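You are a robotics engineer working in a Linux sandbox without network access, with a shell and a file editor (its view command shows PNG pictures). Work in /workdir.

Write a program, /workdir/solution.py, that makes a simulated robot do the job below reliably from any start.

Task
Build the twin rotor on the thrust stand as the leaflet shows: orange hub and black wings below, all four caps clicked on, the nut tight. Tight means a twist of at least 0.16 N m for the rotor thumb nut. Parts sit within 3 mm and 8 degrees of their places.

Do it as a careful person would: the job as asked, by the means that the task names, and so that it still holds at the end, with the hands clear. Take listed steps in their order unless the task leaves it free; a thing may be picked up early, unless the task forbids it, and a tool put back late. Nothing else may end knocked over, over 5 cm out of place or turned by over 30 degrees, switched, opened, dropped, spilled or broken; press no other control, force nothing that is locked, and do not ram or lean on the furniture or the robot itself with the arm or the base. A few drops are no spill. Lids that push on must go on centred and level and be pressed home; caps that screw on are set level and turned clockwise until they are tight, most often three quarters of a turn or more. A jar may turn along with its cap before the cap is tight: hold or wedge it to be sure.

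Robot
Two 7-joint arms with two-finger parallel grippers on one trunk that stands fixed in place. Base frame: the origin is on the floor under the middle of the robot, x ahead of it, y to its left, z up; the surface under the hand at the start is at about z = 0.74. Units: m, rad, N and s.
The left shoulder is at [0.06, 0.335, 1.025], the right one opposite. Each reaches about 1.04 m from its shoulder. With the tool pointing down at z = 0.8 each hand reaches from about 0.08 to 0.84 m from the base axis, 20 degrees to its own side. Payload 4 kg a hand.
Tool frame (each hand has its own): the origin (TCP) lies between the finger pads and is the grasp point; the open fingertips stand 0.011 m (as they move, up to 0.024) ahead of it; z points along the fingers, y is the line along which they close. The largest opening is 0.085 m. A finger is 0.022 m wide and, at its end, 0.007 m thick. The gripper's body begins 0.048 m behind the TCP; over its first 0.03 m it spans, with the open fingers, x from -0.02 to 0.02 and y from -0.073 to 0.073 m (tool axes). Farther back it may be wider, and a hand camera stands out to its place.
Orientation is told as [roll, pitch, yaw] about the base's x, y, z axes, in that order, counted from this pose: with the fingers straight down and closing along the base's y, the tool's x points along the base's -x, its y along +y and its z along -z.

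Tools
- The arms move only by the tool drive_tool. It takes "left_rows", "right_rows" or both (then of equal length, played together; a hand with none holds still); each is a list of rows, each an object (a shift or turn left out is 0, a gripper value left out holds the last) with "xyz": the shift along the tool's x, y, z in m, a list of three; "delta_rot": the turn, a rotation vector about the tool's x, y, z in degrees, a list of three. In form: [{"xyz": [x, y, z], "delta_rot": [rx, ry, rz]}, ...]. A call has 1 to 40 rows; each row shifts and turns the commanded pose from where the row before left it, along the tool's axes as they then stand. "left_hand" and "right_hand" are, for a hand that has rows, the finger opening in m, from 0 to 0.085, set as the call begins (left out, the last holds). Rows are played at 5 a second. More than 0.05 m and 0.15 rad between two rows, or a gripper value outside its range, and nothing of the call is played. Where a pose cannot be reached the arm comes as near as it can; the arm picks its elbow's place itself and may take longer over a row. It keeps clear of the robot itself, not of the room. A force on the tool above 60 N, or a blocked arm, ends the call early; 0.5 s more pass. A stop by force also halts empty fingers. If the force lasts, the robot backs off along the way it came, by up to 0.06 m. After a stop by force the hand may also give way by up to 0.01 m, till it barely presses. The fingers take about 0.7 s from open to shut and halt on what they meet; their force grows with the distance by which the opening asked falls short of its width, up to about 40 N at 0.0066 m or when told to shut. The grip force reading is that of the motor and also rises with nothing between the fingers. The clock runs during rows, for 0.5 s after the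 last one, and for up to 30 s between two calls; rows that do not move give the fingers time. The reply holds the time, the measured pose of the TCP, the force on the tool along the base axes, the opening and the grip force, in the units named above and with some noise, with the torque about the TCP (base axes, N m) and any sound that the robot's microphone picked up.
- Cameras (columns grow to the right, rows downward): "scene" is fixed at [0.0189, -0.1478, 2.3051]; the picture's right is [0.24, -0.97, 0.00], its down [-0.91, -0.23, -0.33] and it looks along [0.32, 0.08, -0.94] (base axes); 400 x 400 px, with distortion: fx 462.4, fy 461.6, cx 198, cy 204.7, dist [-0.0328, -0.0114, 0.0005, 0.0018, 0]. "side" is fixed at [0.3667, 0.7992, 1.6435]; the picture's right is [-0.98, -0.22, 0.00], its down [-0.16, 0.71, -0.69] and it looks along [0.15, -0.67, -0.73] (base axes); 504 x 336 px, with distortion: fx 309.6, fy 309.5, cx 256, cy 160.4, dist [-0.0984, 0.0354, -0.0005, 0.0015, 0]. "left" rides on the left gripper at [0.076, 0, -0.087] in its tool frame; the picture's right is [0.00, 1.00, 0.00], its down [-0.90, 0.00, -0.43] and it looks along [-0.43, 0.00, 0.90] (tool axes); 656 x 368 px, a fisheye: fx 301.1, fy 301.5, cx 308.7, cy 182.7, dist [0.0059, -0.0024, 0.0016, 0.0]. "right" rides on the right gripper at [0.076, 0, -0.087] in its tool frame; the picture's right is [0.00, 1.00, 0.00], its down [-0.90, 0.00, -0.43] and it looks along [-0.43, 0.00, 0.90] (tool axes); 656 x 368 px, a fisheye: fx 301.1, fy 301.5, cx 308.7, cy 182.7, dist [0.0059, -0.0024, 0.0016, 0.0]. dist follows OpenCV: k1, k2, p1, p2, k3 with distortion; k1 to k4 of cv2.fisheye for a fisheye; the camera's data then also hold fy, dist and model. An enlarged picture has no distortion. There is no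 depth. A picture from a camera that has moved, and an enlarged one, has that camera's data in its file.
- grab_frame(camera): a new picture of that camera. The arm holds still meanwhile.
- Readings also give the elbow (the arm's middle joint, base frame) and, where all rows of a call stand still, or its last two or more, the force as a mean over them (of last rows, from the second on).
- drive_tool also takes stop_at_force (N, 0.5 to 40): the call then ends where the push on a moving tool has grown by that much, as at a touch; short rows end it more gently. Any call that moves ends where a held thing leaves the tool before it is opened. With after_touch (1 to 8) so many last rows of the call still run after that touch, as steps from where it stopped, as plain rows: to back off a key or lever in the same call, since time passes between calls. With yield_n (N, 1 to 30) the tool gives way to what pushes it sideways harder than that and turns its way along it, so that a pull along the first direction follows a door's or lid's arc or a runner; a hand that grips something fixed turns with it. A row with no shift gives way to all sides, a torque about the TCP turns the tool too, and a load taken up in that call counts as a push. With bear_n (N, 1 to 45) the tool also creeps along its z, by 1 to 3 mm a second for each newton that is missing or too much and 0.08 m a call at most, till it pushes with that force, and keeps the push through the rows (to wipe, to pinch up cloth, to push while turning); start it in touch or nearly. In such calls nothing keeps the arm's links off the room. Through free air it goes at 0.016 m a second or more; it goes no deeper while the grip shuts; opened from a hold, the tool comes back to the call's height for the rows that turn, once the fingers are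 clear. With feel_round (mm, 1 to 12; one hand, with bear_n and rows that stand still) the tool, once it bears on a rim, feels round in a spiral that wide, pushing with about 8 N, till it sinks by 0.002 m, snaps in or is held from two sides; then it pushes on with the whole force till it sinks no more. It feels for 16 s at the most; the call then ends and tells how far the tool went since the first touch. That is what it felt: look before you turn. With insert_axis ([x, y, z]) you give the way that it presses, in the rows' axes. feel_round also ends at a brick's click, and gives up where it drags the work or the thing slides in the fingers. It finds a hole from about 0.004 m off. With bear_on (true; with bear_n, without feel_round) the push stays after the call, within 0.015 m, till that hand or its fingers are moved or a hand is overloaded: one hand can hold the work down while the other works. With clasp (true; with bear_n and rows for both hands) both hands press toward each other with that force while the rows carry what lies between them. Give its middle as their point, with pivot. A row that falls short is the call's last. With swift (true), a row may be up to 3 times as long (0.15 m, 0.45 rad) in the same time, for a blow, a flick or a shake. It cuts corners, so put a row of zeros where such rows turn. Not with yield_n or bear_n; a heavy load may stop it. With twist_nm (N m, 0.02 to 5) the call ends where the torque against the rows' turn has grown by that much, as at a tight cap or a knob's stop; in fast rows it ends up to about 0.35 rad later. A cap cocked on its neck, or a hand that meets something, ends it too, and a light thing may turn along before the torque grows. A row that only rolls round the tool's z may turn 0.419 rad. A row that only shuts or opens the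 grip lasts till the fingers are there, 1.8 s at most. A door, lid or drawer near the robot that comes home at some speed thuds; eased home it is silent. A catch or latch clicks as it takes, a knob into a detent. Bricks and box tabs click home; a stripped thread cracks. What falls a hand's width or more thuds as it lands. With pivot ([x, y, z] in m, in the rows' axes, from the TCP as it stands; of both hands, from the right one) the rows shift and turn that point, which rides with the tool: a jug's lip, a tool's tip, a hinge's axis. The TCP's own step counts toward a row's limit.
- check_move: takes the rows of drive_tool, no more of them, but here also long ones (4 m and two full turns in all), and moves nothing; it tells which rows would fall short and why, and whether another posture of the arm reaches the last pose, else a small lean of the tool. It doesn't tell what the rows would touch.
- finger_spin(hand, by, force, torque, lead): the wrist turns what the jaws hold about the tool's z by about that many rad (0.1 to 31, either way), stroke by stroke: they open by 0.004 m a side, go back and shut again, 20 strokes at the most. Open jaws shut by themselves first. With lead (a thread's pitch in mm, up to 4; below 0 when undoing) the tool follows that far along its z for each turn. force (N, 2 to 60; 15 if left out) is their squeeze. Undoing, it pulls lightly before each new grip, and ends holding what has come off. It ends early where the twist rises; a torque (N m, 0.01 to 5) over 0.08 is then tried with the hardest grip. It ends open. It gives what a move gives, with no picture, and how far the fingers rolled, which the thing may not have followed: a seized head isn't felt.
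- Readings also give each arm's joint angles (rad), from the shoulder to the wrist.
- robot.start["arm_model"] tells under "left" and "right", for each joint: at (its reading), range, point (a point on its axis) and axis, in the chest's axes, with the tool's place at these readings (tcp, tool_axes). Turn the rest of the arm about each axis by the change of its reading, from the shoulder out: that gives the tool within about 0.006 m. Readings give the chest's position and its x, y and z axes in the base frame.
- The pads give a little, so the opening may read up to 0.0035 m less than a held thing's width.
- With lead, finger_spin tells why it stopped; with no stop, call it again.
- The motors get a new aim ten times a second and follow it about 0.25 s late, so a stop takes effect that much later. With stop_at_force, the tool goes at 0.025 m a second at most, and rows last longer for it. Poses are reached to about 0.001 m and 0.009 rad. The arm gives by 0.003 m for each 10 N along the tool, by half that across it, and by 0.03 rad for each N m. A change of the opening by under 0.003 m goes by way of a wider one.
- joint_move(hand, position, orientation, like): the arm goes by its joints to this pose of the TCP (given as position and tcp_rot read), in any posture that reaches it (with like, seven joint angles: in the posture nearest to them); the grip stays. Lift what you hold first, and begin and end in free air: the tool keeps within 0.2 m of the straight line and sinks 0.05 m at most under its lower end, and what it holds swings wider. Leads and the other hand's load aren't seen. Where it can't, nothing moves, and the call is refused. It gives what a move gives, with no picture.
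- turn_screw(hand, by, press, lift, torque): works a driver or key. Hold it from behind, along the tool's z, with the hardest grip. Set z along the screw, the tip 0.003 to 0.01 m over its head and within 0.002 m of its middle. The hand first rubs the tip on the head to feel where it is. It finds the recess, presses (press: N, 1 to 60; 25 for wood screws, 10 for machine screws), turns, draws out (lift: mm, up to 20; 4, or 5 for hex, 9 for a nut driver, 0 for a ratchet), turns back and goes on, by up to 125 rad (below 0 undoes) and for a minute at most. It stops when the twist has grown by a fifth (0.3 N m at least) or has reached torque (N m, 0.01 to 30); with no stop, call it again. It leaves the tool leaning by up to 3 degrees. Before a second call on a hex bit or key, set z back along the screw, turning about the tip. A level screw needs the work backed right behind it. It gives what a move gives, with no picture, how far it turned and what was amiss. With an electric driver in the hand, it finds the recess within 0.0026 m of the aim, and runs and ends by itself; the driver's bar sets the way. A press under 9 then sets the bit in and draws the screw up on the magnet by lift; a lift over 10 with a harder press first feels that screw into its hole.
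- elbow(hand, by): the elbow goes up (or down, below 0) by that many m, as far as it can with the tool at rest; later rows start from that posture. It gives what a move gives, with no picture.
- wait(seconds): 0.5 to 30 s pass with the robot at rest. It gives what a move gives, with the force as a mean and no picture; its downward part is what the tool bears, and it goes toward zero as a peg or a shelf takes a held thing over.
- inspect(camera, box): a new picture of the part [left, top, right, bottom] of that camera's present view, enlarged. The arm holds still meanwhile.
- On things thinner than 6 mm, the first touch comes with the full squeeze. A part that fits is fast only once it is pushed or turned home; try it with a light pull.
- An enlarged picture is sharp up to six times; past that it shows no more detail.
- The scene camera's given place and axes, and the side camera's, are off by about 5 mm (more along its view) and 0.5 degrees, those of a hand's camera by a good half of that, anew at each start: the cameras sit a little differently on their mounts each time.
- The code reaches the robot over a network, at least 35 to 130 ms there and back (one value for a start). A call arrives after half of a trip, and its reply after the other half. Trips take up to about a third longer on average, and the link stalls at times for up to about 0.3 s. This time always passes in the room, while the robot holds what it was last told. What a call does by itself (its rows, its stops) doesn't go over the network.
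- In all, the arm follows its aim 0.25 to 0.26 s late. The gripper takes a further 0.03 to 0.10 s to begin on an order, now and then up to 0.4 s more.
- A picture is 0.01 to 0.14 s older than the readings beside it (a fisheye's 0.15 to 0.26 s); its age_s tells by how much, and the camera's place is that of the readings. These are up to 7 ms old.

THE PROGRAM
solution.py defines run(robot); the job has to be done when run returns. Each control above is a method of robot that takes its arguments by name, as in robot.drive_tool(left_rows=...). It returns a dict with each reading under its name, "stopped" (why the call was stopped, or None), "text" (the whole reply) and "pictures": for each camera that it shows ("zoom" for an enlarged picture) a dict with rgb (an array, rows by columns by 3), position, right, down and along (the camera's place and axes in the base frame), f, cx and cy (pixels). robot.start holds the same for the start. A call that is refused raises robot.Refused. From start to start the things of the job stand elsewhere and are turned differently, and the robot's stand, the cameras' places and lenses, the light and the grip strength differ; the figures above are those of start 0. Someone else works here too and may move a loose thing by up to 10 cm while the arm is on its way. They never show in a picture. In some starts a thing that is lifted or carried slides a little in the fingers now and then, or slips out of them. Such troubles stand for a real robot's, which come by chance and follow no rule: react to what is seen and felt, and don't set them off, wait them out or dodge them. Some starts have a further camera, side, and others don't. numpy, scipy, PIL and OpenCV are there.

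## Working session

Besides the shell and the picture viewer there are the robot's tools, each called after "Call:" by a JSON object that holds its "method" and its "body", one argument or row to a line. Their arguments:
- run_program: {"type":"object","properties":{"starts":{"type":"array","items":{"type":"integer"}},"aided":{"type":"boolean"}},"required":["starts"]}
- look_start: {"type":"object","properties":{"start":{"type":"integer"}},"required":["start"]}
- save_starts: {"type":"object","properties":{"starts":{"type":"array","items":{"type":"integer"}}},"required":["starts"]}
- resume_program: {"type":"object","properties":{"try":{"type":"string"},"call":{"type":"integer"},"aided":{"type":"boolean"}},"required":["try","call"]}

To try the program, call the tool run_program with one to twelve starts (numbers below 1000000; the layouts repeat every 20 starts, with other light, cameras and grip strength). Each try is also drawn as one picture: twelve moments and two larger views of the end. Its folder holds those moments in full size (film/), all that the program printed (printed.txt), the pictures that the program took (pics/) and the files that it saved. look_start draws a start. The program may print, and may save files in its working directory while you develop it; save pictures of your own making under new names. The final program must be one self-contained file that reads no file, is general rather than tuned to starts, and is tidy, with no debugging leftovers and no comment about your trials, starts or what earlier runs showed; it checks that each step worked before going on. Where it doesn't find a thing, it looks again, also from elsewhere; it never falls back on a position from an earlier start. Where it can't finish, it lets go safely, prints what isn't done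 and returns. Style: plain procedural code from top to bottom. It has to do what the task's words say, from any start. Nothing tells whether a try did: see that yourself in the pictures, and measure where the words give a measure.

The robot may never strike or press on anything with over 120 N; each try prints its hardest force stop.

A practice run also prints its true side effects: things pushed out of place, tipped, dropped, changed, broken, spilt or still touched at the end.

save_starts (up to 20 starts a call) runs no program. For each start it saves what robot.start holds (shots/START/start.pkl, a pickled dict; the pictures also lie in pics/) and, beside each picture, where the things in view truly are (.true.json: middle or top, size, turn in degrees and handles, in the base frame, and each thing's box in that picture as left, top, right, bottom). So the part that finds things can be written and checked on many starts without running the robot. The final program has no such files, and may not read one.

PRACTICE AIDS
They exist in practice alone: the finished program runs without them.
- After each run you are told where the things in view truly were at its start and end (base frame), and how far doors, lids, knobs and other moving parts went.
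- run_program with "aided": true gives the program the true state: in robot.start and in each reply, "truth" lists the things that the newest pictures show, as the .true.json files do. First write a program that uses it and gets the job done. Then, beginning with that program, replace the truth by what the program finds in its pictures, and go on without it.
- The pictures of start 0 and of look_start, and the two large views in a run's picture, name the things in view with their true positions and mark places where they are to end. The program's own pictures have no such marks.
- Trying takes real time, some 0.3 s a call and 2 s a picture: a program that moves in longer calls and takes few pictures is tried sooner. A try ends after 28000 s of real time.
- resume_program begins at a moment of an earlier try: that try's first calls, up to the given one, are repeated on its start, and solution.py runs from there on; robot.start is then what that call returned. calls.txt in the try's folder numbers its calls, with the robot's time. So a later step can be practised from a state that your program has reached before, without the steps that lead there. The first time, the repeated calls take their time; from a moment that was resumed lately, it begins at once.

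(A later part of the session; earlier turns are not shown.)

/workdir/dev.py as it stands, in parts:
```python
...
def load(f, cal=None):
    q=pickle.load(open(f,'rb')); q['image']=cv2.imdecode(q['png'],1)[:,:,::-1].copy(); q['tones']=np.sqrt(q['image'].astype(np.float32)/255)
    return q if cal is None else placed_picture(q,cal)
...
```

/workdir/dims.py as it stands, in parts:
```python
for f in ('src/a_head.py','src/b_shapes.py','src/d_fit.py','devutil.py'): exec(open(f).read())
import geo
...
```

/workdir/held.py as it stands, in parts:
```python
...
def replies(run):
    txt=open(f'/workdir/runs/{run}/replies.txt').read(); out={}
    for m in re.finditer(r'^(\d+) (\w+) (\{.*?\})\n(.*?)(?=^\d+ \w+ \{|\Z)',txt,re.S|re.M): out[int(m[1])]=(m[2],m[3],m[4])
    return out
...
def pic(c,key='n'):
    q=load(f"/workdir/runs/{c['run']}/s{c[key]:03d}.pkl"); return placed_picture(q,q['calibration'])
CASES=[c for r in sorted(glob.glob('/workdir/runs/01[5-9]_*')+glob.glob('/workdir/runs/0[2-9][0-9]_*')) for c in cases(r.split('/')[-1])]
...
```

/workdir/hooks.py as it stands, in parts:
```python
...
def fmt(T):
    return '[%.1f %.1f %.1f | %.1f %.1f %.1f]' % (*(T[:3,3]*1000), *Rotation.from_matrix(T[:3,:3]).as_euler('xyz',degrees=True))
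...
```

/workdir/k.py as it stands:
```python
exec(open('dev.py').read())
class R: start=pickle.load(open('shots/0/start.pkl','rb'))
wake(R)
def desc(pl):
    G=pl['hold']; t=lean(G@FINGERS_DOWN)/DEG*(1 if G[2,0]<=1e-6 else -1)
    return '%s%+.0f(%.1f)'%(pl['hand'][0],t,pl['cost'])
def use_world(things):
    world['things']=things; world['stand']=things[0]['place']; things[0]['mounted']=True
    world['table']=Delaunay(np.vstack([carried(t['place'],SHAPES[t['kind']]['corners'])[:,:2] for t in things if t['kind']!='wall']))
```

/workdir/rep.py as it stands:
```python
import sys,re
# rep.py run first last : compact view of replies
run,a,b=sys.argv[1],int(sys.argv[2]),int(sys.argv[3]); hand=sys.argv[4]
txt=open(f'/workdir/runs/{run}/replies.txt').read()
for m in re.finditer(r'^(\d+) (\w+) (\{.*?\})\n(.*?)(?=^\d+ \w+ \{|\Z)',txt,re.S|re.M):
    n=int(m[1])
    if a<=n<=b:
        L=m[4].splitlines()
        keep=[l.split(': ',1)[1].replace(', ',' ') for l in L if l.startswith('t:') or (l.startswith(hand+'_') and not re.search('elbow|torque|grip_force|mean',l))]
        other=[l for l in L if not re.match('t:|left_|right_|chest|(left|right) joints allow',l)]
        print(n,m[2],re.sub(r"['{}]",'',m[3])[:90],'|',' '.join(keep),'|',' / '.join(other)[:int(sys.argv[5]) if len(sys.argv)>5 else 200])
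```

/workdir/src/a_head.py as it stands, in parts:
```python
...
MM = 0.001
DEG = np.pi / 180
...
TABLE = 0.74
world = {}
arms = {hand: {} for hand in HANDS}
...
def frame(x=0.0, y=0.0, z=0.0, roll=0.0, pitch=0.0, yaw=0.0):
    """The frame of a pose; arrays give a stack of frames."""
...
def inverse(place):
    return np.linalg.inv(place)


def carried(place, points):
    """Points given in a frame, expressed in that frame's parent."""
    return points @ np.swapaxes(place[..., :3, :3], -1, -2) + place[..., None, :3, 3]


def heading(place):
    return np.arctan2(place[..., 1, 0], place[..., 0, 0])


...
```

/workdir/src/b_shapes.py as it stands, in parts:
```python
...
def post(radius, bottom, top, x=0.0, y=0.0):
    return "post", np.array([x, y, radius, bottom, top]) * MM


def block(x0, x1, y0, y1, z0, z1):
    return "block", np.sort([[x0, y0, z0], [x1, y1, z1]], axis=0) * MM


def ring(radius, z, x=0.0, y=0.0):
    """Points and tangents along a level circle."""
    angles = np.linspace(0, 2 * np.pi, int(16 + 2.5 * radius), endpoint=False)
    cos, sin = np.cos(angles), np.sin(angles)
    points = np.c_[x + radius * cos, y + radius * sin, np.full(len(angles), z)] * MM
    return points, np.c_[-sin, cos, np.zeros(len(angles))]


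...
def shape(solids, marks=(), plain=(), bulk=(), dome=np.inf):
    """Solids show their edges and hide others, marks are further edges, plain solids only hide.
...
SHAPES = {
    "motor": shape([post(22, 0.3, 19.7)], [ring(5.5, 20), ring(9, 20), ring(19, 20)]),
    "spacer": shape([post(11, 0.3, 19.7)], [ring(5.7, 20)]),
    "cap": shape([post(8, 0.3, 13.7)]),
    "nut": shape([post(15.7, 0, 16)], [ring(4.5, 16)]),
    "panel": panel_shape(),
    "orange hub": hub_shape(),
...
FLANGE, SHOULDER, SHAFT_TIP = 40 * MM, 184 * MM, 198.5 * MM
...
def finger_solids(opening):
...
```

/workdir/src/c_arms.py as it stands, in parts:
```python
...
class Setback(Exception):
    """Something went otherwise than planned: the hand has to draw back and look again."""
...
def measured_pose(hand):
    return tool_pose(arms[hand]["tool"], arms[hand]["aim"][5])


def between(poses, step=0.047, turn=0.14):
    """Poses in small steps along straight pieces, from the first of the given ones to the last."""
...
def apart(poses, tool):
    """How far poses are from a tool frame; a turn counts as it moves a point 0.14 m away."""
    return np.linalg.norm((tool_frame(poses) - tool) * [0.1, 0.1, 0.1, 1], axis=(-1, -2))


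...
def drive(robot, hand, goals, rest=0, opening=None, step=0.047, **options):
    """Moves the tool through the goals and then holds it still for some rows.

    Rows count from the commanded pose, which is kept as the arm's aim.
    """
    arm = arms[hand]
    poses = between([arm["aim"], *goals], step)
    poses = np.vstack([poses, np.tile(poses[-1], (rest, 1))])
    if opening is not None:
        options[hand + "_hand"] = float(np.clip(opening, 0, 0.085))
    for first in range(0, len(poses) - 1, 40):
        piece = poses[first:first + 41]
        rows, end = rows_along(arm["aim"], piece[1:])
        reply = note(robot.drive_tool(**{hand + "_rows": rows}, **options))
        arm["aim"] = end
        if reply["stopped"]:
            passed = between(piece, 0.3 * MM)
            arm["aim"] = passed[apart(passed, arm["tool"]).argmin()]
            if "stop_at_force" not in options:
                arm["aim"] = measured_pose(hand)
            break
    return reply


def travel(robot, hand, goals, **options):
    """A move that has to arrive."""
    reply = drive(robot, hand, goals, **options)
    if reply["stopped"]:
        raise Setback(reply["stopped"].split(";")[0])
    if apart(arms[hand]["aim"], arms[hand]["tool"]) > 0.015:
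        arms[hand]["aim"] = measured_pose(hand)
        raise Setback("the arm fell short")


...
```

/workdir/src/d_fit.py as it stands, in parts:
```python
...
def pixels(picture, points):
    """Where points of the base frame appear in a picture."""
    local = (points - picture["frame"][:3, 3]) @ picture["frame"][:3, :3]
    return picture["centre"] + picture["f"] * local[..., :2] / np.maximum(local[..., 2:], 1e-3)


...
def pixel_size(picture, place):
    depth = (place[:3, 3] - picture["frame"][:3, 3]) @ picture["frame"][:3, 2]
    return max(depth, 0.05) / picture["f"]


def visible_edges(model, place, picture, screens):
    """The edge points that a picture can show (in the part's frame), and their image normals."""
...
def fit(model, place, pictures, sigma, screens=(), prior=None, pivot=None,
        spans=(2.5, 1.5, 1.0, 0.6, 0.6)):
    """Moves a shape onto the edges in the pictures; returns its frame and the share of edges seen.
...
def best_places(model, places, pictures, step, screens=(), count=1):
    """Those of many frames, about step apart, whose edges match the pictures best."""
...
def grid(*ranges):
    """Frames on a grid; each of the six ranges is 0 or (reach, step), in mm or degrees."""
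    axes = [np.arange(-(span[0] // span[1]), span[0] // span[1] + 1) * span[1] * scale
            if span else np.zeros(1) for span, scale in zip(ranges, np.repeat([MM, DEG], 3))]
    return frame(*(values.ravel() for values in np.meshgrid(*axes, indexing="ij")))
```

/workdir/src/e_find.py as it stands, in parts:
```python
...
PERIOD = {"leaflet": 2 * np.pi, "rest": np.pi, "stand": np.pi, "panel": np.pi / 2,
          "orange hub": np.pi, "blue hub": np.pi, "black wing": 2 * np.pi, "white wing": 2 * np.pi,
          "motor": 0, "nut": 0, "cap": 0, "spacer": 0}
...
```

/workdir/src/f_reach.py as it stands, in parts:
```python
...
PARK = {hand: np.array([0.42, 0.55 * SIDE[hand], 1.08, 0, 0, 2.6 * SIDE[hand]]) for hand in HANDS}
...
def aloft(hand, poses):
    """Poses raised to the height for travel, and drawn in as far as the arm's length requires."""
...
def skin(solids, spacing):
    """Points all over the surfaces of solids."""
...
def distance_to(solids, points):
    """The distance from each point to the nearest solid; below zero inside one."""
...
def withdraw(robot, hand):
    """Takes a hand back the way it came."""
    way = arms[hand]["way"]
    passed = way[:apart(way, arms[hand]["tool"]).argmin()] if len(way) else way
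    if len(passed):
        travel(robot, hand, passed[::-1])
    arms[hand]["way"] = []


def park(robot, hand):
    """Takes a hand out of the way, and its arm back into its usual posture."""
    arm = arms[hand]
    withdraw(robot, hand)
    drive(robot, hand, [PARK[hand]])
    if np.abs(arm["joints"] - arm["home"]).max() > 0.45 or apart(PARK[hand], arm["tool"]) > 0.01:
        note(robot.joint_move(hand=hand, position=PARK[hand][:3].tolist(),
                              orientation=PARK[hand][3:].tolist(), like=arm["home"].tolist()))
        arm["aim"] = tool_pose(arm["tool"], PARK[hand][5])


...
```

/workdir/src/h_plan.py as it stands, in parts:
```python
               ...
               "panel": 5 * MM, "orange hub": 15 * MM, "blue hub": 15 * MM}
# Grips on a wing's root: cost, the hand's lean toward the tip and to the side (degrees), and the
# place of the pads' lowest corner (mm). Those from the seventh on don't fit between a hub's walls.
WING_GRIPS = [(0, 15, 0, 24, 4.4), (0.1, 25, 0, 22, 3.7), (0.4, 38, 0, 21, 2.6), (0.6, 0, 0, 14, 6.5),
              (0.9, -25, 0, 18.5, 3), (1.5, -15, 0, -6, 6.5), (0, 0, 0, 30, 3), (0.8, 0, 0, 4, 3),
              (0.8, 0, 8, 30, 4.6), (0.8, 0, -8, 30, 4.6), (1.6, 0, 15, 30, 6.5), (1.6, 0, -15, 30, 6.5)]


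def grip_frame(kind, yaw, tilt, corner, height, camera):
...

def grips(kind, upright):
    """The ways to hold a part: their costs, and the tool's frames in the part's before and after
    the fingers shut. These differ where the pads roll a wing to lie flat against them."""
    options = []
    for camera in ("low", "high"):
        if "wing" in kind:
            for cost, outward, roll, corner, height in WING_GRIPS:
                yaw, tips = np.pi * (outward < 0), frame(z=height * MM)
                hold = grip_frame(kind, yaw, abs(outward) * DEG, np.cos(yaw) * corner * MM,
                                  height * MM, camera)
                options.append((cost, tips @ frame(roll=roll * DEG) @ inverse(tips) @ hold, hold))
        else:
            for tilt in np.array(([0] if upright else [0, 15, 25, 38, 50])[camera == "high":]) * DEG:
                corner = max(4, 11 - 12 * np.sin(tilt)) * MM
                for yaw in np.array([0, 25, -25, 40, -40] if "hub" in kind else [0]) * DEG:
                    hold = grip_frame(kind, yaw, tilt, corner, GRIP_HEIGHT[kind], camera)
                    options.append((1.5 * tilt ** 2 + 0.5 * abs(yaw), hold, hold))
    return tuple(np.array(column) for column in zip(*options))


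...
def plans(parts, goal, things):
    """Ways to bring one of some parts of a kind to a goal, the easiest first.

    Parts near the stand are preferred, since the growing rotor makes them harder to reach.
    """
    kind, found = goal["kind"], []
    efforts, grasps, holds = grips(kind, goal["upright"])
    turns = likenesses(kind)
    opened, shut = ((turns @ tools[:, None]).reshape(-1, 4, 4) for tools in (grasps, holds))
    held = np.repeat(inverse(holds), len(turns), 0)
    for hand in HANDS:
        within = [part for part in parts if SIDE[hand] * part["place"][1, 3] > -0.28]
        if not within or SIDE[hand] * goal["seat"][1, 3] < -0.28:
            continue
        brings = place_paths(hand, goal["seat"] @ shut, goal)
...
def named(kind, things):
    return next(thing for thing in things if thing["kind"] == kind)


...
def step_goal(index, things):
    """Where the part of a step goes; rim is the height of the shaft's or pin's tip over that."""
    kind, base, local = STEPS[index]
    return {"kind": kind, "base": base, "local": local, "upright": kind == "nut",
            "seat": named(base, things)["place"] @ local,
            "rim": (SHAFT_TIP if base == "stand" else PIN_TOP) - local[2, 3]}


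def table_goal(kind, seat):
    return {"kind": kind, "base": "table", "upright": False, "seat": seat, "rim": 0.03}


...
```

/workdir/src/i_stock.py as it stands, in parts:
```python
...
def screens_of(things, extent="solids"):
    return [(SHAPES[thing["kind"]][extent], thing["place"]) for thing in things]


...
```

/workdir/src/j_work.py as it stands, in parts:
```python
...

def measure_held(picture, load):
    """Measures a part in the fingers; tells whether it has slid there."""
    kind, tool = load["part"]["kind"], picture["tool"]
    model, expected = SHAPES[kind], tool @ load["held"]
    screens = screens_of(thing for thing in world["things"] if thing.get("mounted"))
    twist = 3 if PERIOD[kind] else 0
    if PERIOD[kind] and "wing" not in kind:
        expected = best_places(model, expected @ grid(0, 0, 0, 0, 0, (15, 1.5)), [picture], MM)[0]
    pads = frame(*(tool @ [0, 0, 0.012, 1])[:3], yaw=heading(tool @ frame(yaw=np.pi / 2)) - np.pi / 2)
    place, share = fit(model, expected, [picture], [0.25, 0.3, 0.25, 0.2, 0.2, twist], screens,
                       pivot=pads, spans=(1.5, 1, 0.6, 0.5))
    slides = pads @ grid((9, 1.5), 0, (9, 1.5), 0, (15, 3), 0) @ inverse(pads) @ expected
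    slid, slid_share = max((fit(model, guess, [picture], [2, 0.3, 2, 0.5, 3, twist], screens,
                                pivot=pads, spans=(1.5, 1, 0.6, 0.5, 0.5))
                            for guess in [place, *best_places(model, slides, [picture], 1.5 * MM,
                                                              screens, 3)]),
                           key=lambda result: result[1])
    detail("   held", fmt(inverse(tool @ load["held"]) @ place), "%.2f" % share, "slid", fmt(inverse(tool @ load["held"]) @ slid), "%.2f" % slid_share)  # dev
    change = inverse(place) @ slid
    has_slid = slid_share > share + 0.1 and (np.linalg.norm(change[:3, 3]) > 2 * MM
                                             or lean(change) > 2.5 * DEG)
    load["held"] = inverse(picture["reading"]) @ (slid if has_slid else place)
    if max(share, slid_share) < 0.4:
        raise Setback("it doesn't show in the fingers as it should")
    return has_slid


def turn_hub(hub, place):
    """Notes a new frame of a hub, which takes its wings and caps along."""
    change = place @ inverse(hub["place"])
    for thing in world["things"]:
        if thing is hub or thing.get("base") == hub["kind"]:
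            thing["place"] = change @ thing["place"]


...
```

```bash
cd /workdir && python - <<'EOF'
s=open('src/b_shapes.py').read()
s=s.replace('''    "spacer": shape([post(11, 0.3, 19.7)], [ring(5.7, 20)]),
    "cap": shape([post(8, 0.3, 13.7)]),
    "nut": shape([post(15.7, 0, 16)], [ring(4.5, 16)]),
''','''    "spacer": shape([post(11, 0.5, 19.4)], [ring(6.3, 20), ring(10.4, 20)]),
    "cap": shape([post(7.85, 0.4, 13.5)], dome=13),
    "nut": shape([post(15.55, 3.8, 16)], [ring(4.7, 16)], [post(9, 0, 3.8)]),
''')
open('src/b_shapes.py','w').write(s)
EOF
for s in 0 19; do tail -n 18 runs/015_start$s/detail.txt | cut -c1-200; done; python rep.py 015_start1 512 525 left 300; python rep.py 015_start19 325 340 right 300
```

```text
[969/1694 c395 #81]    after [0.0 0.1 -0.5 | -0.0 0.0 -0.1] 0.82
[973/1698 c397 #81] checkpoint 14
[973/1700 c399 #81] nut left tilt +0 grip 0 cost 2.2 from [651.2 270.3 739.9 | -0.0 -0.0 0.0] to stand
[979/1707 c401 #82]    seen [650.3 269.8 739.9 | 0.0 -0.0 0.0] 0.92 moved [-0.9 -0.5 -0.0 | 0.0 -0.0 0.0]
[986/1713 c403 #82]    shut 31.2 [0.5 0.9 0.3] 39.5 [0.8 1.1 -0.6 | -0.2 0.1 0.1]
[992/1725 c406 #83]    held [0.0 0.0 -0.0 | -0.0 -0.0 0.0] 0.84 slid [-3.4 0.0 -3.4 | 0.0 3.0 -0.0] 0.89
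[996/1732 c408 #83]    lower to 9.5: [-0.1 -0.4 9.0 | 0.0 0.0 -0.0] [-2.6 -0.5  0.4]  
[1062/1809 c409 #83]    spin [-0.1 -0.6 5.4 | 1.3 -0.1 89.6] [ 0.6 -0.3  1. ] 0.0472 
      fingers rolled: 17.279 / strokes: 6
[1121/1877 c410 #83]    spin [-0.1 -0.9 3.8 | -0.0 -0.2 89.9] [0.5 1.2 0.8] 0.0465 
      fingers rolled: 12.566 / strokes: 5
[1174/1933 c411 #83]    spin [0.4 1.1 3.4 | 0.3 0.4 -119.3] [-0.6 -0.1 -0.7] 0.0461 
      fingers rolled: 7.418 / strokes: 5 / stopped: the twist at the wrist rose to the torque asked for
[1185/1945 c412 #83]    spin [0.6 1.3 3.7 | 0.3 0.4 -119.1] [ 0.2 -0.1  0.4] 0.0472 
      fingers rolled: 0.0 / strokes: 2 / stopped: the twist at the wrist rose to the torque asked for
[1197/1958 c413 #83]    spin [0.7 1.5 3.9 | 0.3 0.4 -119.4] [ 0.3  0.1 -0.6] 0.0472 
      fingers rolled: 0.0 / strokes: 2 / stopped: the twist at the wrist rose to the torque asked for
[1205/1965 c415 #83]    SETBACK the arm fell short
[772/1359 c314 #66]    after [-0.1 -0.2 -1.2 | -0.0 0.0 0.0] 0.83
[776/1364 c316 #66] checkpoint 14
[776/1365 c318 #66] nut right tilt +0 grip 0 cost 2.3 from [443.4 -348.5 740.0 | 0.0 -0.0 0.0] to stand
[782/1373 c320 #67]    seen [443.5 -348.0 739.9 | 0.0 -0.0 0.0] 0.84 moved [0.1 0.5 -0.1 | 0.0 0.0 0.0]
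[788/1380 c322 #67]    shut 31.7 [-0.1  0.7  0. ] 44.8 [0.5 0.6 -0.1 | -0.2 -0.1 -0.1]
[795/1394 c325 #68]    held [0.1 0.1 -0.1 | 0.0 -0.0 0.0] 0.85 slid [-0.4 0.2 -0.6 | -0.1 -0.5 0.0] 0.92
[800/1401 c327 #68]    lower to 9.5: [0.0 -0.3 9.3 | 0.2 -0.1 -0.0] [ 0.5  1.6 -0.2]  
[861/1491 c328 #68]    spin [-0.1 0.7 6.7 | 0.2 -0.1 -80.5] [-0.4  0.4 -0.4] 0.0466 
      fingers rolled: 13.963 / strokes: 5
[920/1584 c329 #68]    spin [-0.1 1.2 4.4 | 0.6 -0.3 -81.1] [ 0.1  0.5 -0.5] 0.0466 
      fingers rolled: 12.566 / strokes: 5
[988/1685 c330 #68]    spin [0.2 0.3 2.8 | -0.2 -0.3 1.3] [ 0.  0. -1.] 0.0459 
      fingers rolled: 11.903 / strokes: 6 / stopped: the twist at the wrist rose to the torque asked for
[1000/1699 c331 #68]    spin [0.2 0.3 3.0 | -0.1 -0.4 0.8] [-0.6  0.2 -0.2] 0.0459 
      fingers rolled: 0.0 / strokes: 2 / stopped: the twist at the wrist rose to the torque asked for
[1011/1711 c332 #68]    spin [0.0 0.3 3.1 | 0.0 -0.4 0.7] [-0.3 -0.2 -0.5] 0.0459 
      fingers rolled: 0.0 / strokes: 2 / stopped: the twist at the wrist rose to the torque asked for
[1014/1716 c335 #69]    after [0.0 0.0 0.8 | 0.0 -0.0 -0.0] 0.73
512 inspect camera: left, box: [228, 157, 389, 318] |  | 3.70 times; it has an f, cx and cy of its own
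513 drive_tool left_rows: 3 | 1222.7 [0.4551 0.0207 0.9758] [0.006 0.052 -2.095] [0.0 0.6 -0.4] 0.0308 [0.782 0.513 0.143 1.407 -0.019 1.229 -1.698] | 
514 drive_tool left_rows: 12, stop_at_force: 5 | 1225.7 [0.4556 0.0201 0.9642] [0.005 0.051 -2.094] [-0.1 -0.3 1.8] 0.0308 [0.78 0.524 0.141 1.428 -0.021 1.196 -1.696] | 
515 finger_spin hand: left, by: 31, force: 15, torque: 0.3, lead: 1.25 | 1291.6 [0.4545 0.0198 0.9614] [0.04 0.012 -1.047] [-0.4 1.1 -0.6] 0.0471 [0.145 0.74 -1.026 1.412 0.674 1.358 2.983] | fingers rolled: 17.802 / strokes: 6
516 finger_spin hand: left, by: 31, force: 15, torque: 0.3, lead: 1.25 | 1351.2 [0.4546 0.0194 0.9606] [0.033 0.0 -1.049] [0.0 0.8 0.0] 0.0471 [0.14 0.731 -1.014 1.424 0.658 1.333 2.998] | fingers rolled: 12.566 / strokes: 5
517 finger_spin hand: left, by: 31, force: 15, torque: 0.3, lead: 1.25 | 1419.5 [0.455 0.0198 0.9598] [0.019 -0.028 0.021] [-0.1 1.0 0.0] 0.0471 [0.251 0.637 -0.75 1.426 0.476 1.255 2.066] | fingers rolled: 11.903 / strokes: 6 / stopped: the twist at the wrist rose to the torque asked for
518 finger_spin hand: left, by: 31, force: 15, torque: 0.3, lead: 1.25 | 1431.2 [0.4554 0.02 0.96] [0.016 -0.028 0.002] [0.1 0.4 -0.3] 0.0471 [0.246 0.639 -0.757 1.428 0.48 1.251 2.086] | fingers rolled: 0.017 / strokes: 2 / stopped: the twist at the wrist rose to the torque asked for
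519 finger_spin hand: left, by: 31, force: 15, torque: 0.3, lead: 1.25 | 1442.9 [0.4557 0.02 0.9602] [0.014 -0.029 -0.013] [0.2 0.2 -0.3] 0.0465 [0.243 0.637 -0.761 1.429 0.482 1.25 2.098] | fingers rolled: 0.017 / strokes: 2 / stopped: the twist at the wrist rose to the torque asked for
520 drive_tool left_rows: 3, left_hand: 0.04 | 1444.3 [0.4557 0.02 0.9602] [0.014 -0.029 -0.013] [-0.1 0.9 0.2] 0.0405 [0.243 0.637 -0.761 1.429 0.482 1.25 2.098] | 
521 drive_tool left_rows: 21 | 1448.1 [0.4546 0.0209 0.9909] [0.009 0.028 -1.497] [0.4 0.0 0.0] 0.0405 [0.129 1.262 -1.976 1.337 1.346 2.049 3.058] | left hand out of reach, approached as far as the arm can: row 15 (row 15: joint 6, 7 at its end (1 is at the shoulder); short by 0.001 m and 0.14 rad)
522 drive_tool left_rows: 11 | 1448.9 [0.4536 0.0218 0.991] [0.01 0.028 -1.504] [-0.1 0.0 -0.6] 0.0405 [0.129 1.262 -1.976 1.34 1.344 2.049 3.063] | left hand out of reach, approached as far as the arm can: row 1 (row 1: joint 6, 7 at its end (1 is at the shoulder); short by 0.004 m and 0.122 rad)
325 inspect camera: right, box: [228, 158, 389, 319] |  | 3.70 times; it has an f, cx and cy of its own
326 drive_tool right_rows: 3 | 796.9 [0.4548 0.1198 0.9723] [0.0 0.0 2.358] [-0.4 -0.3 0.4] 0.0317 [0.92 0.754 0.162 0.979 -0.112 1.417 -1.567] | 
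327 drive_tool right_rows: 11, stop_at_force: 5 | 799.8 [0.455 0.1195 0.9596] [0.0 0.0 2.358] [0.5 1.6 -0.2] 0.0311 [0.92 0.761 0.162 1.007 -0.112 1.382 -1.564] | 
328 finger_spin hand: right, by: 31, force: 15, torque: 0.3, lead: 1.25 | 860.6 [0.4551 0.1204 0.957] [0.0 -0.001 0.953] [-0.4 0.4 -0.4] 0.0466 [1.059 0.784 0.478 1.023 -0.335 1.401 -2.838] | fingers rolled: 13.963 / strokes: 5
329 finger_spin hand: right, by: 31, force: 15, torque: 0.3, lead: 1.25 | 920.3 [0.4553 0.1209 0.9547] [-0.007 0.002 0.943] [0.1 0.5 -0.5] 0.0466 [1.065 0.789 0.485 1.021 -0.337 1.401 -2.85] | fingers rolled: 12.566 / strokes: 5
330 finger_spin hand: right, by: 31, force: 15, torque: 0.3, lead: 1.25 | 987.8 [0.4556 0.12 0.9531] [0.007 0.003 2.381] [0.0 0.0 -1.0] 0.0459 [0.922 0.771 0.164 1.007 -0.112 1.377 -1.543] | fingers rolled: 11.903 / strokes: 6 / stopped: the twist at the wrist rose to the torque asked for
331 finger_spin hand: right, by: 31, force: 15, torque: 0.3, lead: 1.25 | 999.5 [0.4555 0.12 0.9533] [0.005 0.005 2.373] [-0.6 0.2 -0.2] 0.0459 [0.923 0.77 0.166 1.012 -0.112 1.374 -1.55] | fingers rolled: 0.0 / strokes: 2 / stopped: the twist at the wrist rose to the torque asked for
332 finger_spin hand: right, by: 31, force: 15, torque: 0.3, lead: 1.25 | 1011.0 [0.4554 0.1201 0.9534] [0.003 0.005 2.37] [-0.3 -0.2 -0.5] 0.0459 [0.923 0.768 0.166 1.014 -0.112 1.372 -1.552] | fingers rolled: 0.0 / strokes: 2 / stopped: the twist at the wrist rose to the torque asked for
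333 drive_tool right_rows: 3, right_hand: 0.04 | 1012.4 [0.4554 0.1201 0.9534] [0.003 0.005 2.37] [-0.1 -1.0 0.8] 0.0399 [0.923 0.768 0.166 1.014 -0.112 1.372 -1.552] | 
334 drive_tool right_rows: 7 | 1014.4 [0.4547 0.1192 0.9881] [0.005 -0.007 2.363] [-0.1 0.2 0.2] 0.0399 [0.915 0.75 0.166 0.935 -0.12 1.468 -1.559] | 
335 inspect camera: right, box: [182, 74, 430, 322] |  | 2.30 times; it has an f, cx and cy of its own
336 drive_tool right_rows: 10 | 1018.0 [0.4795 -0.2501 1.0681] [-0.002 -0.004 2.355] [0.6 0.0 -0.3] 0.0399 [0.38 0.281 0.269 1.461 -0.079 1.41 -0.895] | 
337 drive_tool right_rows: 10 | 1020.6 [0.4194 -0.5513 1.0788] [-0.002 0.0 -2.597] [0.3 -0.1 -0.8] 0.0399 [-0.846 0.295 -0.403 1.428 0.115 1.443 0.988] | 
338 drive_tool left_rows: 1 | 1022.2 [0.4193 -0.5511 1.0783] [-0.001 -0.004 -2.6] [0.5 0.7 -0.2] 0.0399 [-0.843 0.295 -0.401 1.428 0.117 1.443 0.983] | 
339 drive_tool right_rows: 1 | 1023.7 [0.4197 -0.5522 1.0784] [-0.001 -0.004 -2.6] [-0.3 -0.1 -0.4] 0.0399 [-0.843 0.298 -0.401 1.426 0.117 1.445 0.983] | 
```

```bash
cd /workdir && python - <<'EOF'
import re
txt=open('runs/015_start1/replies.txt').read()
for m in re.finditer(r'^(\d+) (\w+) (\{.*?\})\n(.*?)(?=^\d+ \w+ \{|\Z)',txt,re.S|re.M):
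    if int(m[1]) in (517,521): print(m[0])
EOF
```

```text
517 finger_spin {'hand': 'left', 'by': 31, 'force': 15, 'torque': 0.3, 'lead': 1.25}
t: 1419.5
left_position: [0.455, 0.0198, 0.9598]
left_tcp_rot: [0.019, -0.028, 0.021]
left_ft_force: [-0.1, 1.0, 0.0]
left_mean force: [0.09, -0.19, -0.09]
left_torque: [0.01, -0.04, -0.05]
left_width: 0.0471
left_grip_force: 0.0
left_joint angles: [0.251, 0.637, -0.75, 1.426, 0.476, 1.255, 2.066]
left_elbow: [0.302, 0.2748, 1.3631]
right_position: [0.4186, -0.5484, 1.0811]
right_tcp_rot: [0.0, 0.0, -2.604]
right_ft_force: [-0.1, 0.4, 0.1]
right_mean force: [-0.33, 0.07, 0.09]
right_torque: [0.04, 0.05, -0.01]
right_width: 0.0322
right_grip_force: 0.1
right_joint angles: [-0.358, 0.258, 0.258, 1.449, -0.066, 1.443, 1.154]
right_elbow: [0.161, -0.3745, 1.4275]
chest position: [0.0001, -0.0001, 1.0248]
chest axes: [[1.0, 0.0, 0.0], [0.0, 1.0, 0.0], [0.0, 0.0, 1.0]]
fingers rolled: 11.903
strokes: 6
stopped: the twist at the wrist rose to the torque asked for

521 drive_tool {'left_rows': 21}
t: 1448.1
left_position: [0.4546, 0.0209, 0.9909]
left_tcp_rot: [0.009, 0.028, -1.497]
left_ft_force: [0.4, 0.0, 0.0]
left_torque: [0.0, 0.0, -0.05]
left_width: 0.0405
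left_grip_force: 0.1
left_joint angles: [0.129, 1.262, -1.976, 1.337, 1.346, 2.049, 3.058]
left_elbow: [0.4577, 0.2924, 1.1585]
left hand out of reach, approached as far as the arm can: row 15 (row 15: joint 6, 7 at its end (1 is at the shoulder); short by 0.001 m and 0.14 rad)
right_position: [0.4185, -0.5484, 1.0812]
right_tcp_rot: [0.0, 0.0, -2.604]
right_ft_force: [0.4, -0.6, 0.2]
right_torque: [-0.03, 0.02, 0.02]
right_width: 0.0322
right_grip_force: 0.0
right_joint angles: [-0.358, 0.258, 0.258, 1.449, -0.066, 1.443, 1.154]
right_elbow: [0.1598, -0.3758, 1.4336]
left joints allow a turn about the tool's z of: [0.0, -6.283]
chest position: [0.0001, -0.0001, 1.0248]
chest axes: [[1.0, 0.0, 0.0], [0.0, 1.0, 0.0], [0.0, 0.0, 1.0]]
```

```bash
cd /workdir && grep -c "left the tool" runs/*/replies.txt runs/*/printed.txt runs/*/calls.txt 2>/dev/null | grep -v ":0"; python rep.py 015_start1 314 324 left 200; for r in runs/01[1-4]*; do echo $r $(tail -n 1 $r/calls.txt); done; sed -n 1,12p runs/015_start1/calls.txt
```

```text
runs/012_start19/replies.txt:1
runs/015_start1/replies.txt:1
runs/015_start1/printed.txt:1
314 drive_tool left_rows: 7, left_hand: 0.028 | 785.3 [0.3016 -0.185 0.8352] [0.0 0.298 2.344] [-0.6 0.7 -0.3] 0.0279 [1.124 0.679 -0.103 1.684 0.36 0.532 -0.686] | 
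315 inspect camera: left, box: [181, 119, 430, 368] |  | 2.14 times; it has an f, cx and cy of its own
316 drive_tool left_rows: 19, stop_at_force: 7 | 790.0 [0.3154 -0.1964 0.7714] [0.0 0.299 2.353] [0.6 -0.1 0.0] 0.0279 [1.143 0.815 -0.054 1.662 0.38 0.414 -0.716] | 
317 drive_tool left_rows: 3, left_hand: 0.0 | 791.4 [0.3153 -0.1964 0.7713] [0.0 0.299 2.353] [-0.8 -1.2 0.2] 0.0158 [1.143 0.815 -0.054 1.662 0.38 0.414 -0.716] | 
318 drive_tool left_rows: 22 | 797.1 [0.4804 0.2473 1.0719] [0.002 -0.002 2.341] [-0.4 -0.3 0.0] 0.0158 [0.164 0.288 -0.037 1.433 0.01 1.424 0.599] | 
319 drive_tool left_rows: 25 | 799.2 [0.4806 0.2493 1.0708] [-0.004 -0.001 1.461] [1.5 0.1 0.4] 0.0 [0.051 0.29 -0.19 1.44 0.058 1.414 1.438] | heard: thud / stopped in row 8 (left hand): the held thing left the tool; the commanded pose is now the measured one
320 drive_tool left_rows: 9 | 801.6 [0.4203 0.5512 1.0811] [0.002 0.004 2.606] [0.6 0.7 -0.2] 0.0 [-0.415 0.265 0.192 1.436 -0.054 1.445 1.143] | 
321 drive_tool right_rows: 1 | 802.5 [0.4205 0.5502 1.0809] [0.0 0.0 2.602] [-0.2 -0.1 -0.8] 0.0 [-0.412 0.264 0.192 1.438 -0.051 1.443 1.141] | 
322 drive_tool left_rows: 10, left_hand: 0.085 | 805.8 [0.3807 0.3997 1.0705] [0.002 0.0 1.572] [-0.4 0.3 0.0] 0.0852 [-0.262 0.051 -0.047 1.728 0.003 1.365 1.784] | 
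323 inspect camera: left, box: [98, 0, 518, 366] |  | 1.10 times; it has an f, cx and cy of its own
324 drive_tool left_rows: 8, left_hand: 0.085 | 808.1 [0.6196 0.4019 1.0705] [0.002 0.0 1.572] [-1.3 -0.6 -0.5] 0.0852 [-0.155 0.641 -0.058 0.876 0.035 1.628 1.679] | 
runs/011_start0 65 154.3 s joint_move
runs/011_start11 75 173.4 s joint_move
runs/011_start13 65 150.5 s joint_move
runs/011_start6 68 159.5 s joint_move
runs/012_start0 118 254.9 s inspect
runs/012_start1 156 302.6 s inspect
runs/012_start19 410 718.7 s drive_tool
runs/012_start6 122 263.9 s inspect
runs/013_start0 99 91.5 s drive_tool
runs/014_start0 97 181.7 s check_move
1 4.4 s drive_tool
2 8.8 s drive_tool
3 11.0 s joint_move
4 13.6 s drive_tool
5 13.7 s inspect
6 15.9 s drive_tool
7 16.0 s inspect
8 18.4 s drive_tool
9 18.5 s inspect
10 20.9 s drive_tool
11 21.0 s inspect
12 24.0 s drive_tool
```

```bash
cd /workdir && grep -n -B22 "left the tool" runs/012_start19/replies.txt | grep -v "chest\|elbow\|torque\|mean" | cut -c1-170; grep -n -i "setback\|left the\|lost" runs/012_start19/detail.txt runs/012_start19/printed.txt | cut -c1-200; python -c "
import pickle; s=pickle.load(open('shots/0/start.pkl','rb')); print(s['arm_model']['left']['range'], s.keys())"
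```

```text
7669-410 drive_tool {'right_rows': 6}
7670-t: 718.7
7671-left_position: [0.4195, 0.5467, 1.0795]
7672-left_tcp_rot: [0.0, 0.0, 2.604]
7673-left_ft_force: [-0.7, 0.4, 1.1]
7675-left_width: 0.0297
7676-left_grip_force: 0.1
7677-left_joint angles: [-0.846, 0.291, -0.415, 1.433, 0.119, 1.443, 0.969]
7679-right_position: [0.583, -0.1971, 0.7863]
7680-right_tcp_rot: [0.04, -0.019, -0.201]
7681-right_ft_force: [0.6, 0.7, 3.6]
7683-right_width: 0.0
7684-right_grip_force: 35.8
7685-right_joint angles: [-0.049, 0.876, -0.487, 1.522, 0.471, 0.826, 2.342]
7687-right joints allow a turn about the tool's z of: [6.283, -1.047]
7690:stopped in row 2 (right hand): the held thing left the tool; the commanded pose is now the measured one
[[-3.05433, 3.05433], [-2.19911, 2.19911], [-3.05433, 3.05433], [0.03491, 2.53073], [-3.05433, 3.05433], [-2.04204, 2.04204], [-3.05433, 3.05433]] dict_keys(['stopped', 'text', 't', 'left_position', 'left_tcp_rot', 'left_ft_force', 'left_torque', 'left_width', 'left_grip_force', 'left_joint angles', 'left_elbow', 'right_position', 'right_tcp_rot', 'right_ft_force', 'right_torque', 'right_width', 'right_grip_force', 'right_joint angles', 'right_elbow', 'chest position', 'chest axes', 'pictures', 'arm_model'])
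```

```bash
cd /workdir && cp -r src old/src_015 && python - <<'EOF'
def sub(path, old, new):
    s=open(path).read(); assert s.count(old)==1,(path,old,s.count(old)); open(path,'w').write(s.replace(old,new))
# arms
sub('src/c_arms.py','''        if reply["stopped"]:
            passed = between(piece, 0.3 * MM)
            arm["aim"] = passed[apart(passed, arm["tool"]).argmin()]
            if "stop_at_force" not in options:
                arm["aim"] = measured_pose(hand)
            break
''','''        if reply["stopped"] or "out of reach" in reply["text"]:
            passed = between(piece, 0.3 * MM)
            arm["aim"] = passed[apart(passed, arm["tool"]).argmin()]
            if "as much as was asked" not in reply["text"]:
                arm["aim"] = measured_pose(hand)
            break
''')
sub('src/c_arms.py','''    if apart(arms[hand]["aim"], arms[hand]["tool"]) > 0.015:
        arms[hand]["aim"] = measured_pose(hand)
        raise Setback("the arm fell short")
''','''    if apart(goals[-1], arms[hand]["tool"]) > 0.015:
        raise Setback("the arm fell short")
''')
sub('src/f_reach.py','''    if len(passed):
        travel(robot, hand, passed[::-1])
    arms[hand]["way"] = []
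''','''    if len(passed) and (stopped := drive(robot, hand, passed[::-1])["stopped"]):
        raise Setback(stopped.split(";")[0])
    arms[hand]["way"] = []
''')
sub('src/f_reach.py','''    drive(robot, hand, [PARK[hand]])
''','''    if arm["aim"][2] < TABLE + SHAFT_TIP + 0.06:
        drive(robot, hand, [aloft(hand, arm["aim"])])
    drive(robot, hand, [PARK[hand]])
''')
# grips
sub('src/h_plan.py','''# Grips on a wing's root: cost, the hand's lean toward the tip and to the side (degrees), and the
# place of the pads' lowest corner (mm). Those from the seventh on don't fit between a hub's walls.
WING_GRIPS = [(0, 15, 0, 24, 4.4), (0.1, 25, 0, 22, 3.7), (0.4, 38, 0, 21, 2.6), (0.6, 0, 0, 14, 6.5),
              (0.9, -25, 0, 18.5, 3), (1.5, -15, 0, -6, 6.5), (0, 0, 0, 30, 3), (0.8, 0, 0, 4, 3),
              (0.8, 0, 8, 30, 4.6), (0.8, 0, -8, 30, 4.6), (1.6, 0, 15, 30, 6.5), (1.6, 0, -15, 30, 6.5)]
''','''# Grips on a wing's root: cost, the hand's lean toward the tip and to the side (degrees), and the
# place of the pads' lowest corner (mm). Only the first group clears the walls of a hub.
HUB_GRIPS = [(0, 15, 0, 24, 4.4), (0.1, 25, 0, 22, 3.7), (0.4, 38, 0, 21, 2.6),
             (0.6, 0, 0, 14, 6.5), (0.9, -25, 0, 19.5, 3), (1.5, -15, 0, -6, 6.5)]
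TABLE_GRIPS = [(0, 0, 0, 30, 3), (0.8, 0, 0, 4, 3), (0.8, 0, 8, 30, 4.6), (0.8, 0, -8, 30, 4.6),
               (1.6, 0, 15, 30, 6.5), (1.6, 0, -15, 30, 6.5)]
''')
sub('src/h_plan.py','''def grips(kind, upright):''','''def grips(kind, mounting):''')
sub('src/h_plan.py','''    options = []
    for camera''','''    options, upright = [], mounting and kind == "nut"
    for camera''')
sub('src/h_plan.py','''in WING_GRIPS:''','''in HUB_GRIPS + TABLE_GRIPS * (not mounting):''')
sub('src/h_plan.py','''grips(kind, goal["upright"])''','''grips(kind, goal["base"] != "table")''')
sub('src/h_plan.py','''"local": local, "upright": kind == "nut",
            "seat": named(base, things)["place"] @ local,''','''"local": local,
            "seat": named(base, things)["place"] @ local,''')
sub('src/h_plan.py','''"upright": False, ''','')
EOF
cat > t2.py <<'EOF'
exec(open('k.py').read())
# where the pads lie on a wing for the grips that have to clear the hub's walls (wall: x -8..16, z up to 8)
for g,h in zip(HUB_GRIPS,grips('black wing',True)[2]):
    pts=carried(h,skin(finger_solids(.016)[:1],.0005))
    wall=[block(-8,16,-20,20,0,8)]
    inside=pts[(pts[:,2]<.012)&(pts[:,0]<.034)&(pts[:,0]>-.009)]
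    print(g,'clear %.1f'%(distance_to(wall,pts).min()*1000),'pad x %.1f..%.1f z %.1f'%(inside[:,0].min()*1000,inside[:,0].max()*1000,pts[:,2].min()*1000), 'tips x %.1f..%.1f'%(pts[pts[:,2]<.012][:,0].min()*1000,pts[pts[:,2]<.012][:,0].max()*1000))
EOF
python t2.py
```

```text
(0, 15, 0, 24, 4.4) clear -1.1 pad x 2.7..25.9 z 4.4 tips x 2.7..25.9
(0.1, 25, 0, 22, 3.7) clear -1.0 pad x 4.3..25.8 z 3.7 tips x 4.3..25.8
(0.4, 38, 0, 21, 2.6) clear -0.8 pad x 9.1..28.3 z 2.6 tips x 9.1..28.3
(0.6, 0, 0, 14, 6.5) clear -1.5 pad x -8.0..14.0 z 6.5 tips x -8.0..14.0
(0.9, -25, 0, 19.5, 3) clear 1.1 pad x 15.3..33.9 z 3.0 tips x 15.3..38.6
(1.5, -15, 0, -6, 6.5) clear -1.5 pad x -7.4..14.3 z 6.5 tips x -7.4..14.3
```

```bash
cd /workdir && python - <<'EOF'
def sub(path, old, new):
    s=open(path).read(); assert s.count(old)==1,(path,old,s.count(old)); open(path,'w').write(s.replace(old,new))
sub('src/h_plan.py','(0.9, -25, 0, 19.5, 3)','(0.9, -25, 0, 20, 3)')
J='src/j_work.py'
s=open(J).read()
a=s.index('def measure_held'); b=s.index('def turn_hub')
s=s[:a]+'''def outline_shift(model, first, second, picture, screens):
    """How far the edges of a shape in a picture are apart for two frames of it."""
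    points, normals = visible_edges(model, second, picture, screens)
    shifts = pixels(picture, carried(second, points)) - pixels(picture, carried(first, points))
    return np.sqrt(np.mean((shifts * normals).sum(1) ** 2)) * pixel_size(picture, second)


def measure_held(picture, load):
    """Measures a part in the fingers; tells whether it has slid there."""
    kind, tool = load["part"]["kind"], picture["tool"]
    model, expected = SHAPES[kind], tool @ load["held"]
    screens = screens_of(thing for thing in world["things"] if thing.get("mounted"))
    twist = 3 if PERIOD[kind] else 0
    if PERIOD[kind] and "wing" not in kind:
        expected = best_places(model, expected @ grid(0, 0, 0, 0, 0, (15, 1.5)), [picture], MM)[0]
    pads = frame(*(tool @ [0, 0, 0.012, 1])[:3], yaw=heading(tool @ frame(yaw=np.pi / 2)) - np.pi / 2)
    place, share = fit(model, expected, [picture], [0.25, 0.3, 0.25, 0.2, 0.2, twist], screens,
                       pivot=pads, spans=(1.5, 1, 0.6, 0.5))
    slides = pads @ grid((9, 1.5), 0, (9, 1.5), 0, (15, 3), 0) @ inverse(pads) @ expected
    slid, slid_share = max((fit(model, guess, [picture], [2, 0.3, 4, 0.5, 6, twist], screens,
                                prior=expected, pivot=pads, spans=(1.5, 1, 0.6, 0.5, 0.5, 0.5))
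                            for guess in [place, *best_places(model, slides, [picture], 1.5 * MM,
                                                              screens, 3)]),
                           key=lambda result: result[1])
    detail("   held", fmt(inverse(tool @ load["held"]) @ place), "%.2f" % share, "slid", fmt(inverse(tool @ load["held"]) @ slid), "%.2f" % slid_share, "shift %.2f" % (1000 * outline_shift(model, place, slid, picture, screens)))  # dev
    if max(share, slid_share) < 0.4:
        raise Setback("it doesn't show in the fingers as it should")
    has_slid = (slid_share > share + 0.15
                and outline_shift(model, place, slid, picture, screens) > 0.55 * MM)
    load["held"] = inverse(picture["reading"]) @ (slid if has_slid else place)
    return has_slid


'''+s[b:]
open(J,'w').write(s)
EOF
cat > t1.py <<'EOF'
exec(open('held.py').read())
LINES=[]
def detail(*a): LINES.append(' '.join(a))
rng=np.random.default_rng(0)
world['things']=[]
for c in CASES:
    p=pic(c); world['things']=p['things']
    load_=dict(part=dict(kind=c['kind']),held=c['held'].copy())
    r=measure_held(p,load_); base=load_['held']; line=LINES[-1]
    # pretend that the part was expected elsewhere, as after a slide
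    errs=[]
    tool=p['tool']; pads = frame(*(tool @ [0, 0, 0.012, 1])[:3], yaw=heading(tool @ frame(yaw=np.pi / 2)) - np.pi / 2)
    for S in (frame(0,0,.004),frame(.002,0,.002,0,6*DEG),frame(0,0,.001,0,-10*DEG),frame(-.004,0,0)):
        l2=dict(part=dict(kind=c['kind']),held=inverse(tool)@pads@S@inverse(pads)@tool@c['held'])
        try: r2=measure_held(p,l2)
        except Setback: r2=None
        e=inverse(base)@l2['held']; errs.append('%s%4.1f,%4.1f,%4.1f'%({True:'S',False:'-',None:'X'}[r2 if r2 is None else bool(r2)],e[0,3]*1000,e[2,3]*1000,Rotation.from_matrix(e[:3,:3]).as_euler('xyz',degrees=True)[1]))
    print('%s %3d %-10s %+3d %s'%(c['run'][9:],c['n'],c['kind'],c['tilt'],'SLID' if r else '    '),re.sub(r'held \[.*?\]','',line),' '.join(errs),flush=True)
EOF
time python t1.py
```

```text
Traceback (most recent call last):
  File "/workdir/t1.py", line 15, in <module>
    try: r2=measure_held(p,l2)
            ~~~~~~~~~~~~^^^^^^
  File "/workdir/src/j_work.py", line 84, in measure_held
    place, share = fit(model, expected, [picture], [0.25, 0.3, 0.25, 0.2, 0.2, twist], screens,
                   ~~~^^^^^^^^^^^^^^^^^^^^^^^^^^^^^^^^^^^^^^^^^^^^^^^^^^^^^^^^^^^^^^^^^^^^^^^^^
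  File "/workdir/src/d_fit.py", line 87, in fit
    points, normals = visible_edges(model, places[0], picture, screens)
                      ~~~~~~~~~~~~~^^^^^^^^^^^^^^^^^^^^^^^^^^^^^^^^^^^^
  File "/workdir/src/d_fit.py", line 37, in visible_edges
    edges.append(line((*flank, bottom / MM), (*flank, top / MM)))
                 ~~~~^^^^^^^^^^^^^^^^^^^^^^^^^^^^^^^^^^^^^^^^^^^
TypeError: 'str' object is not callable

real	0m1.690s
user	0m1.668s
sys	0m0.185s
```

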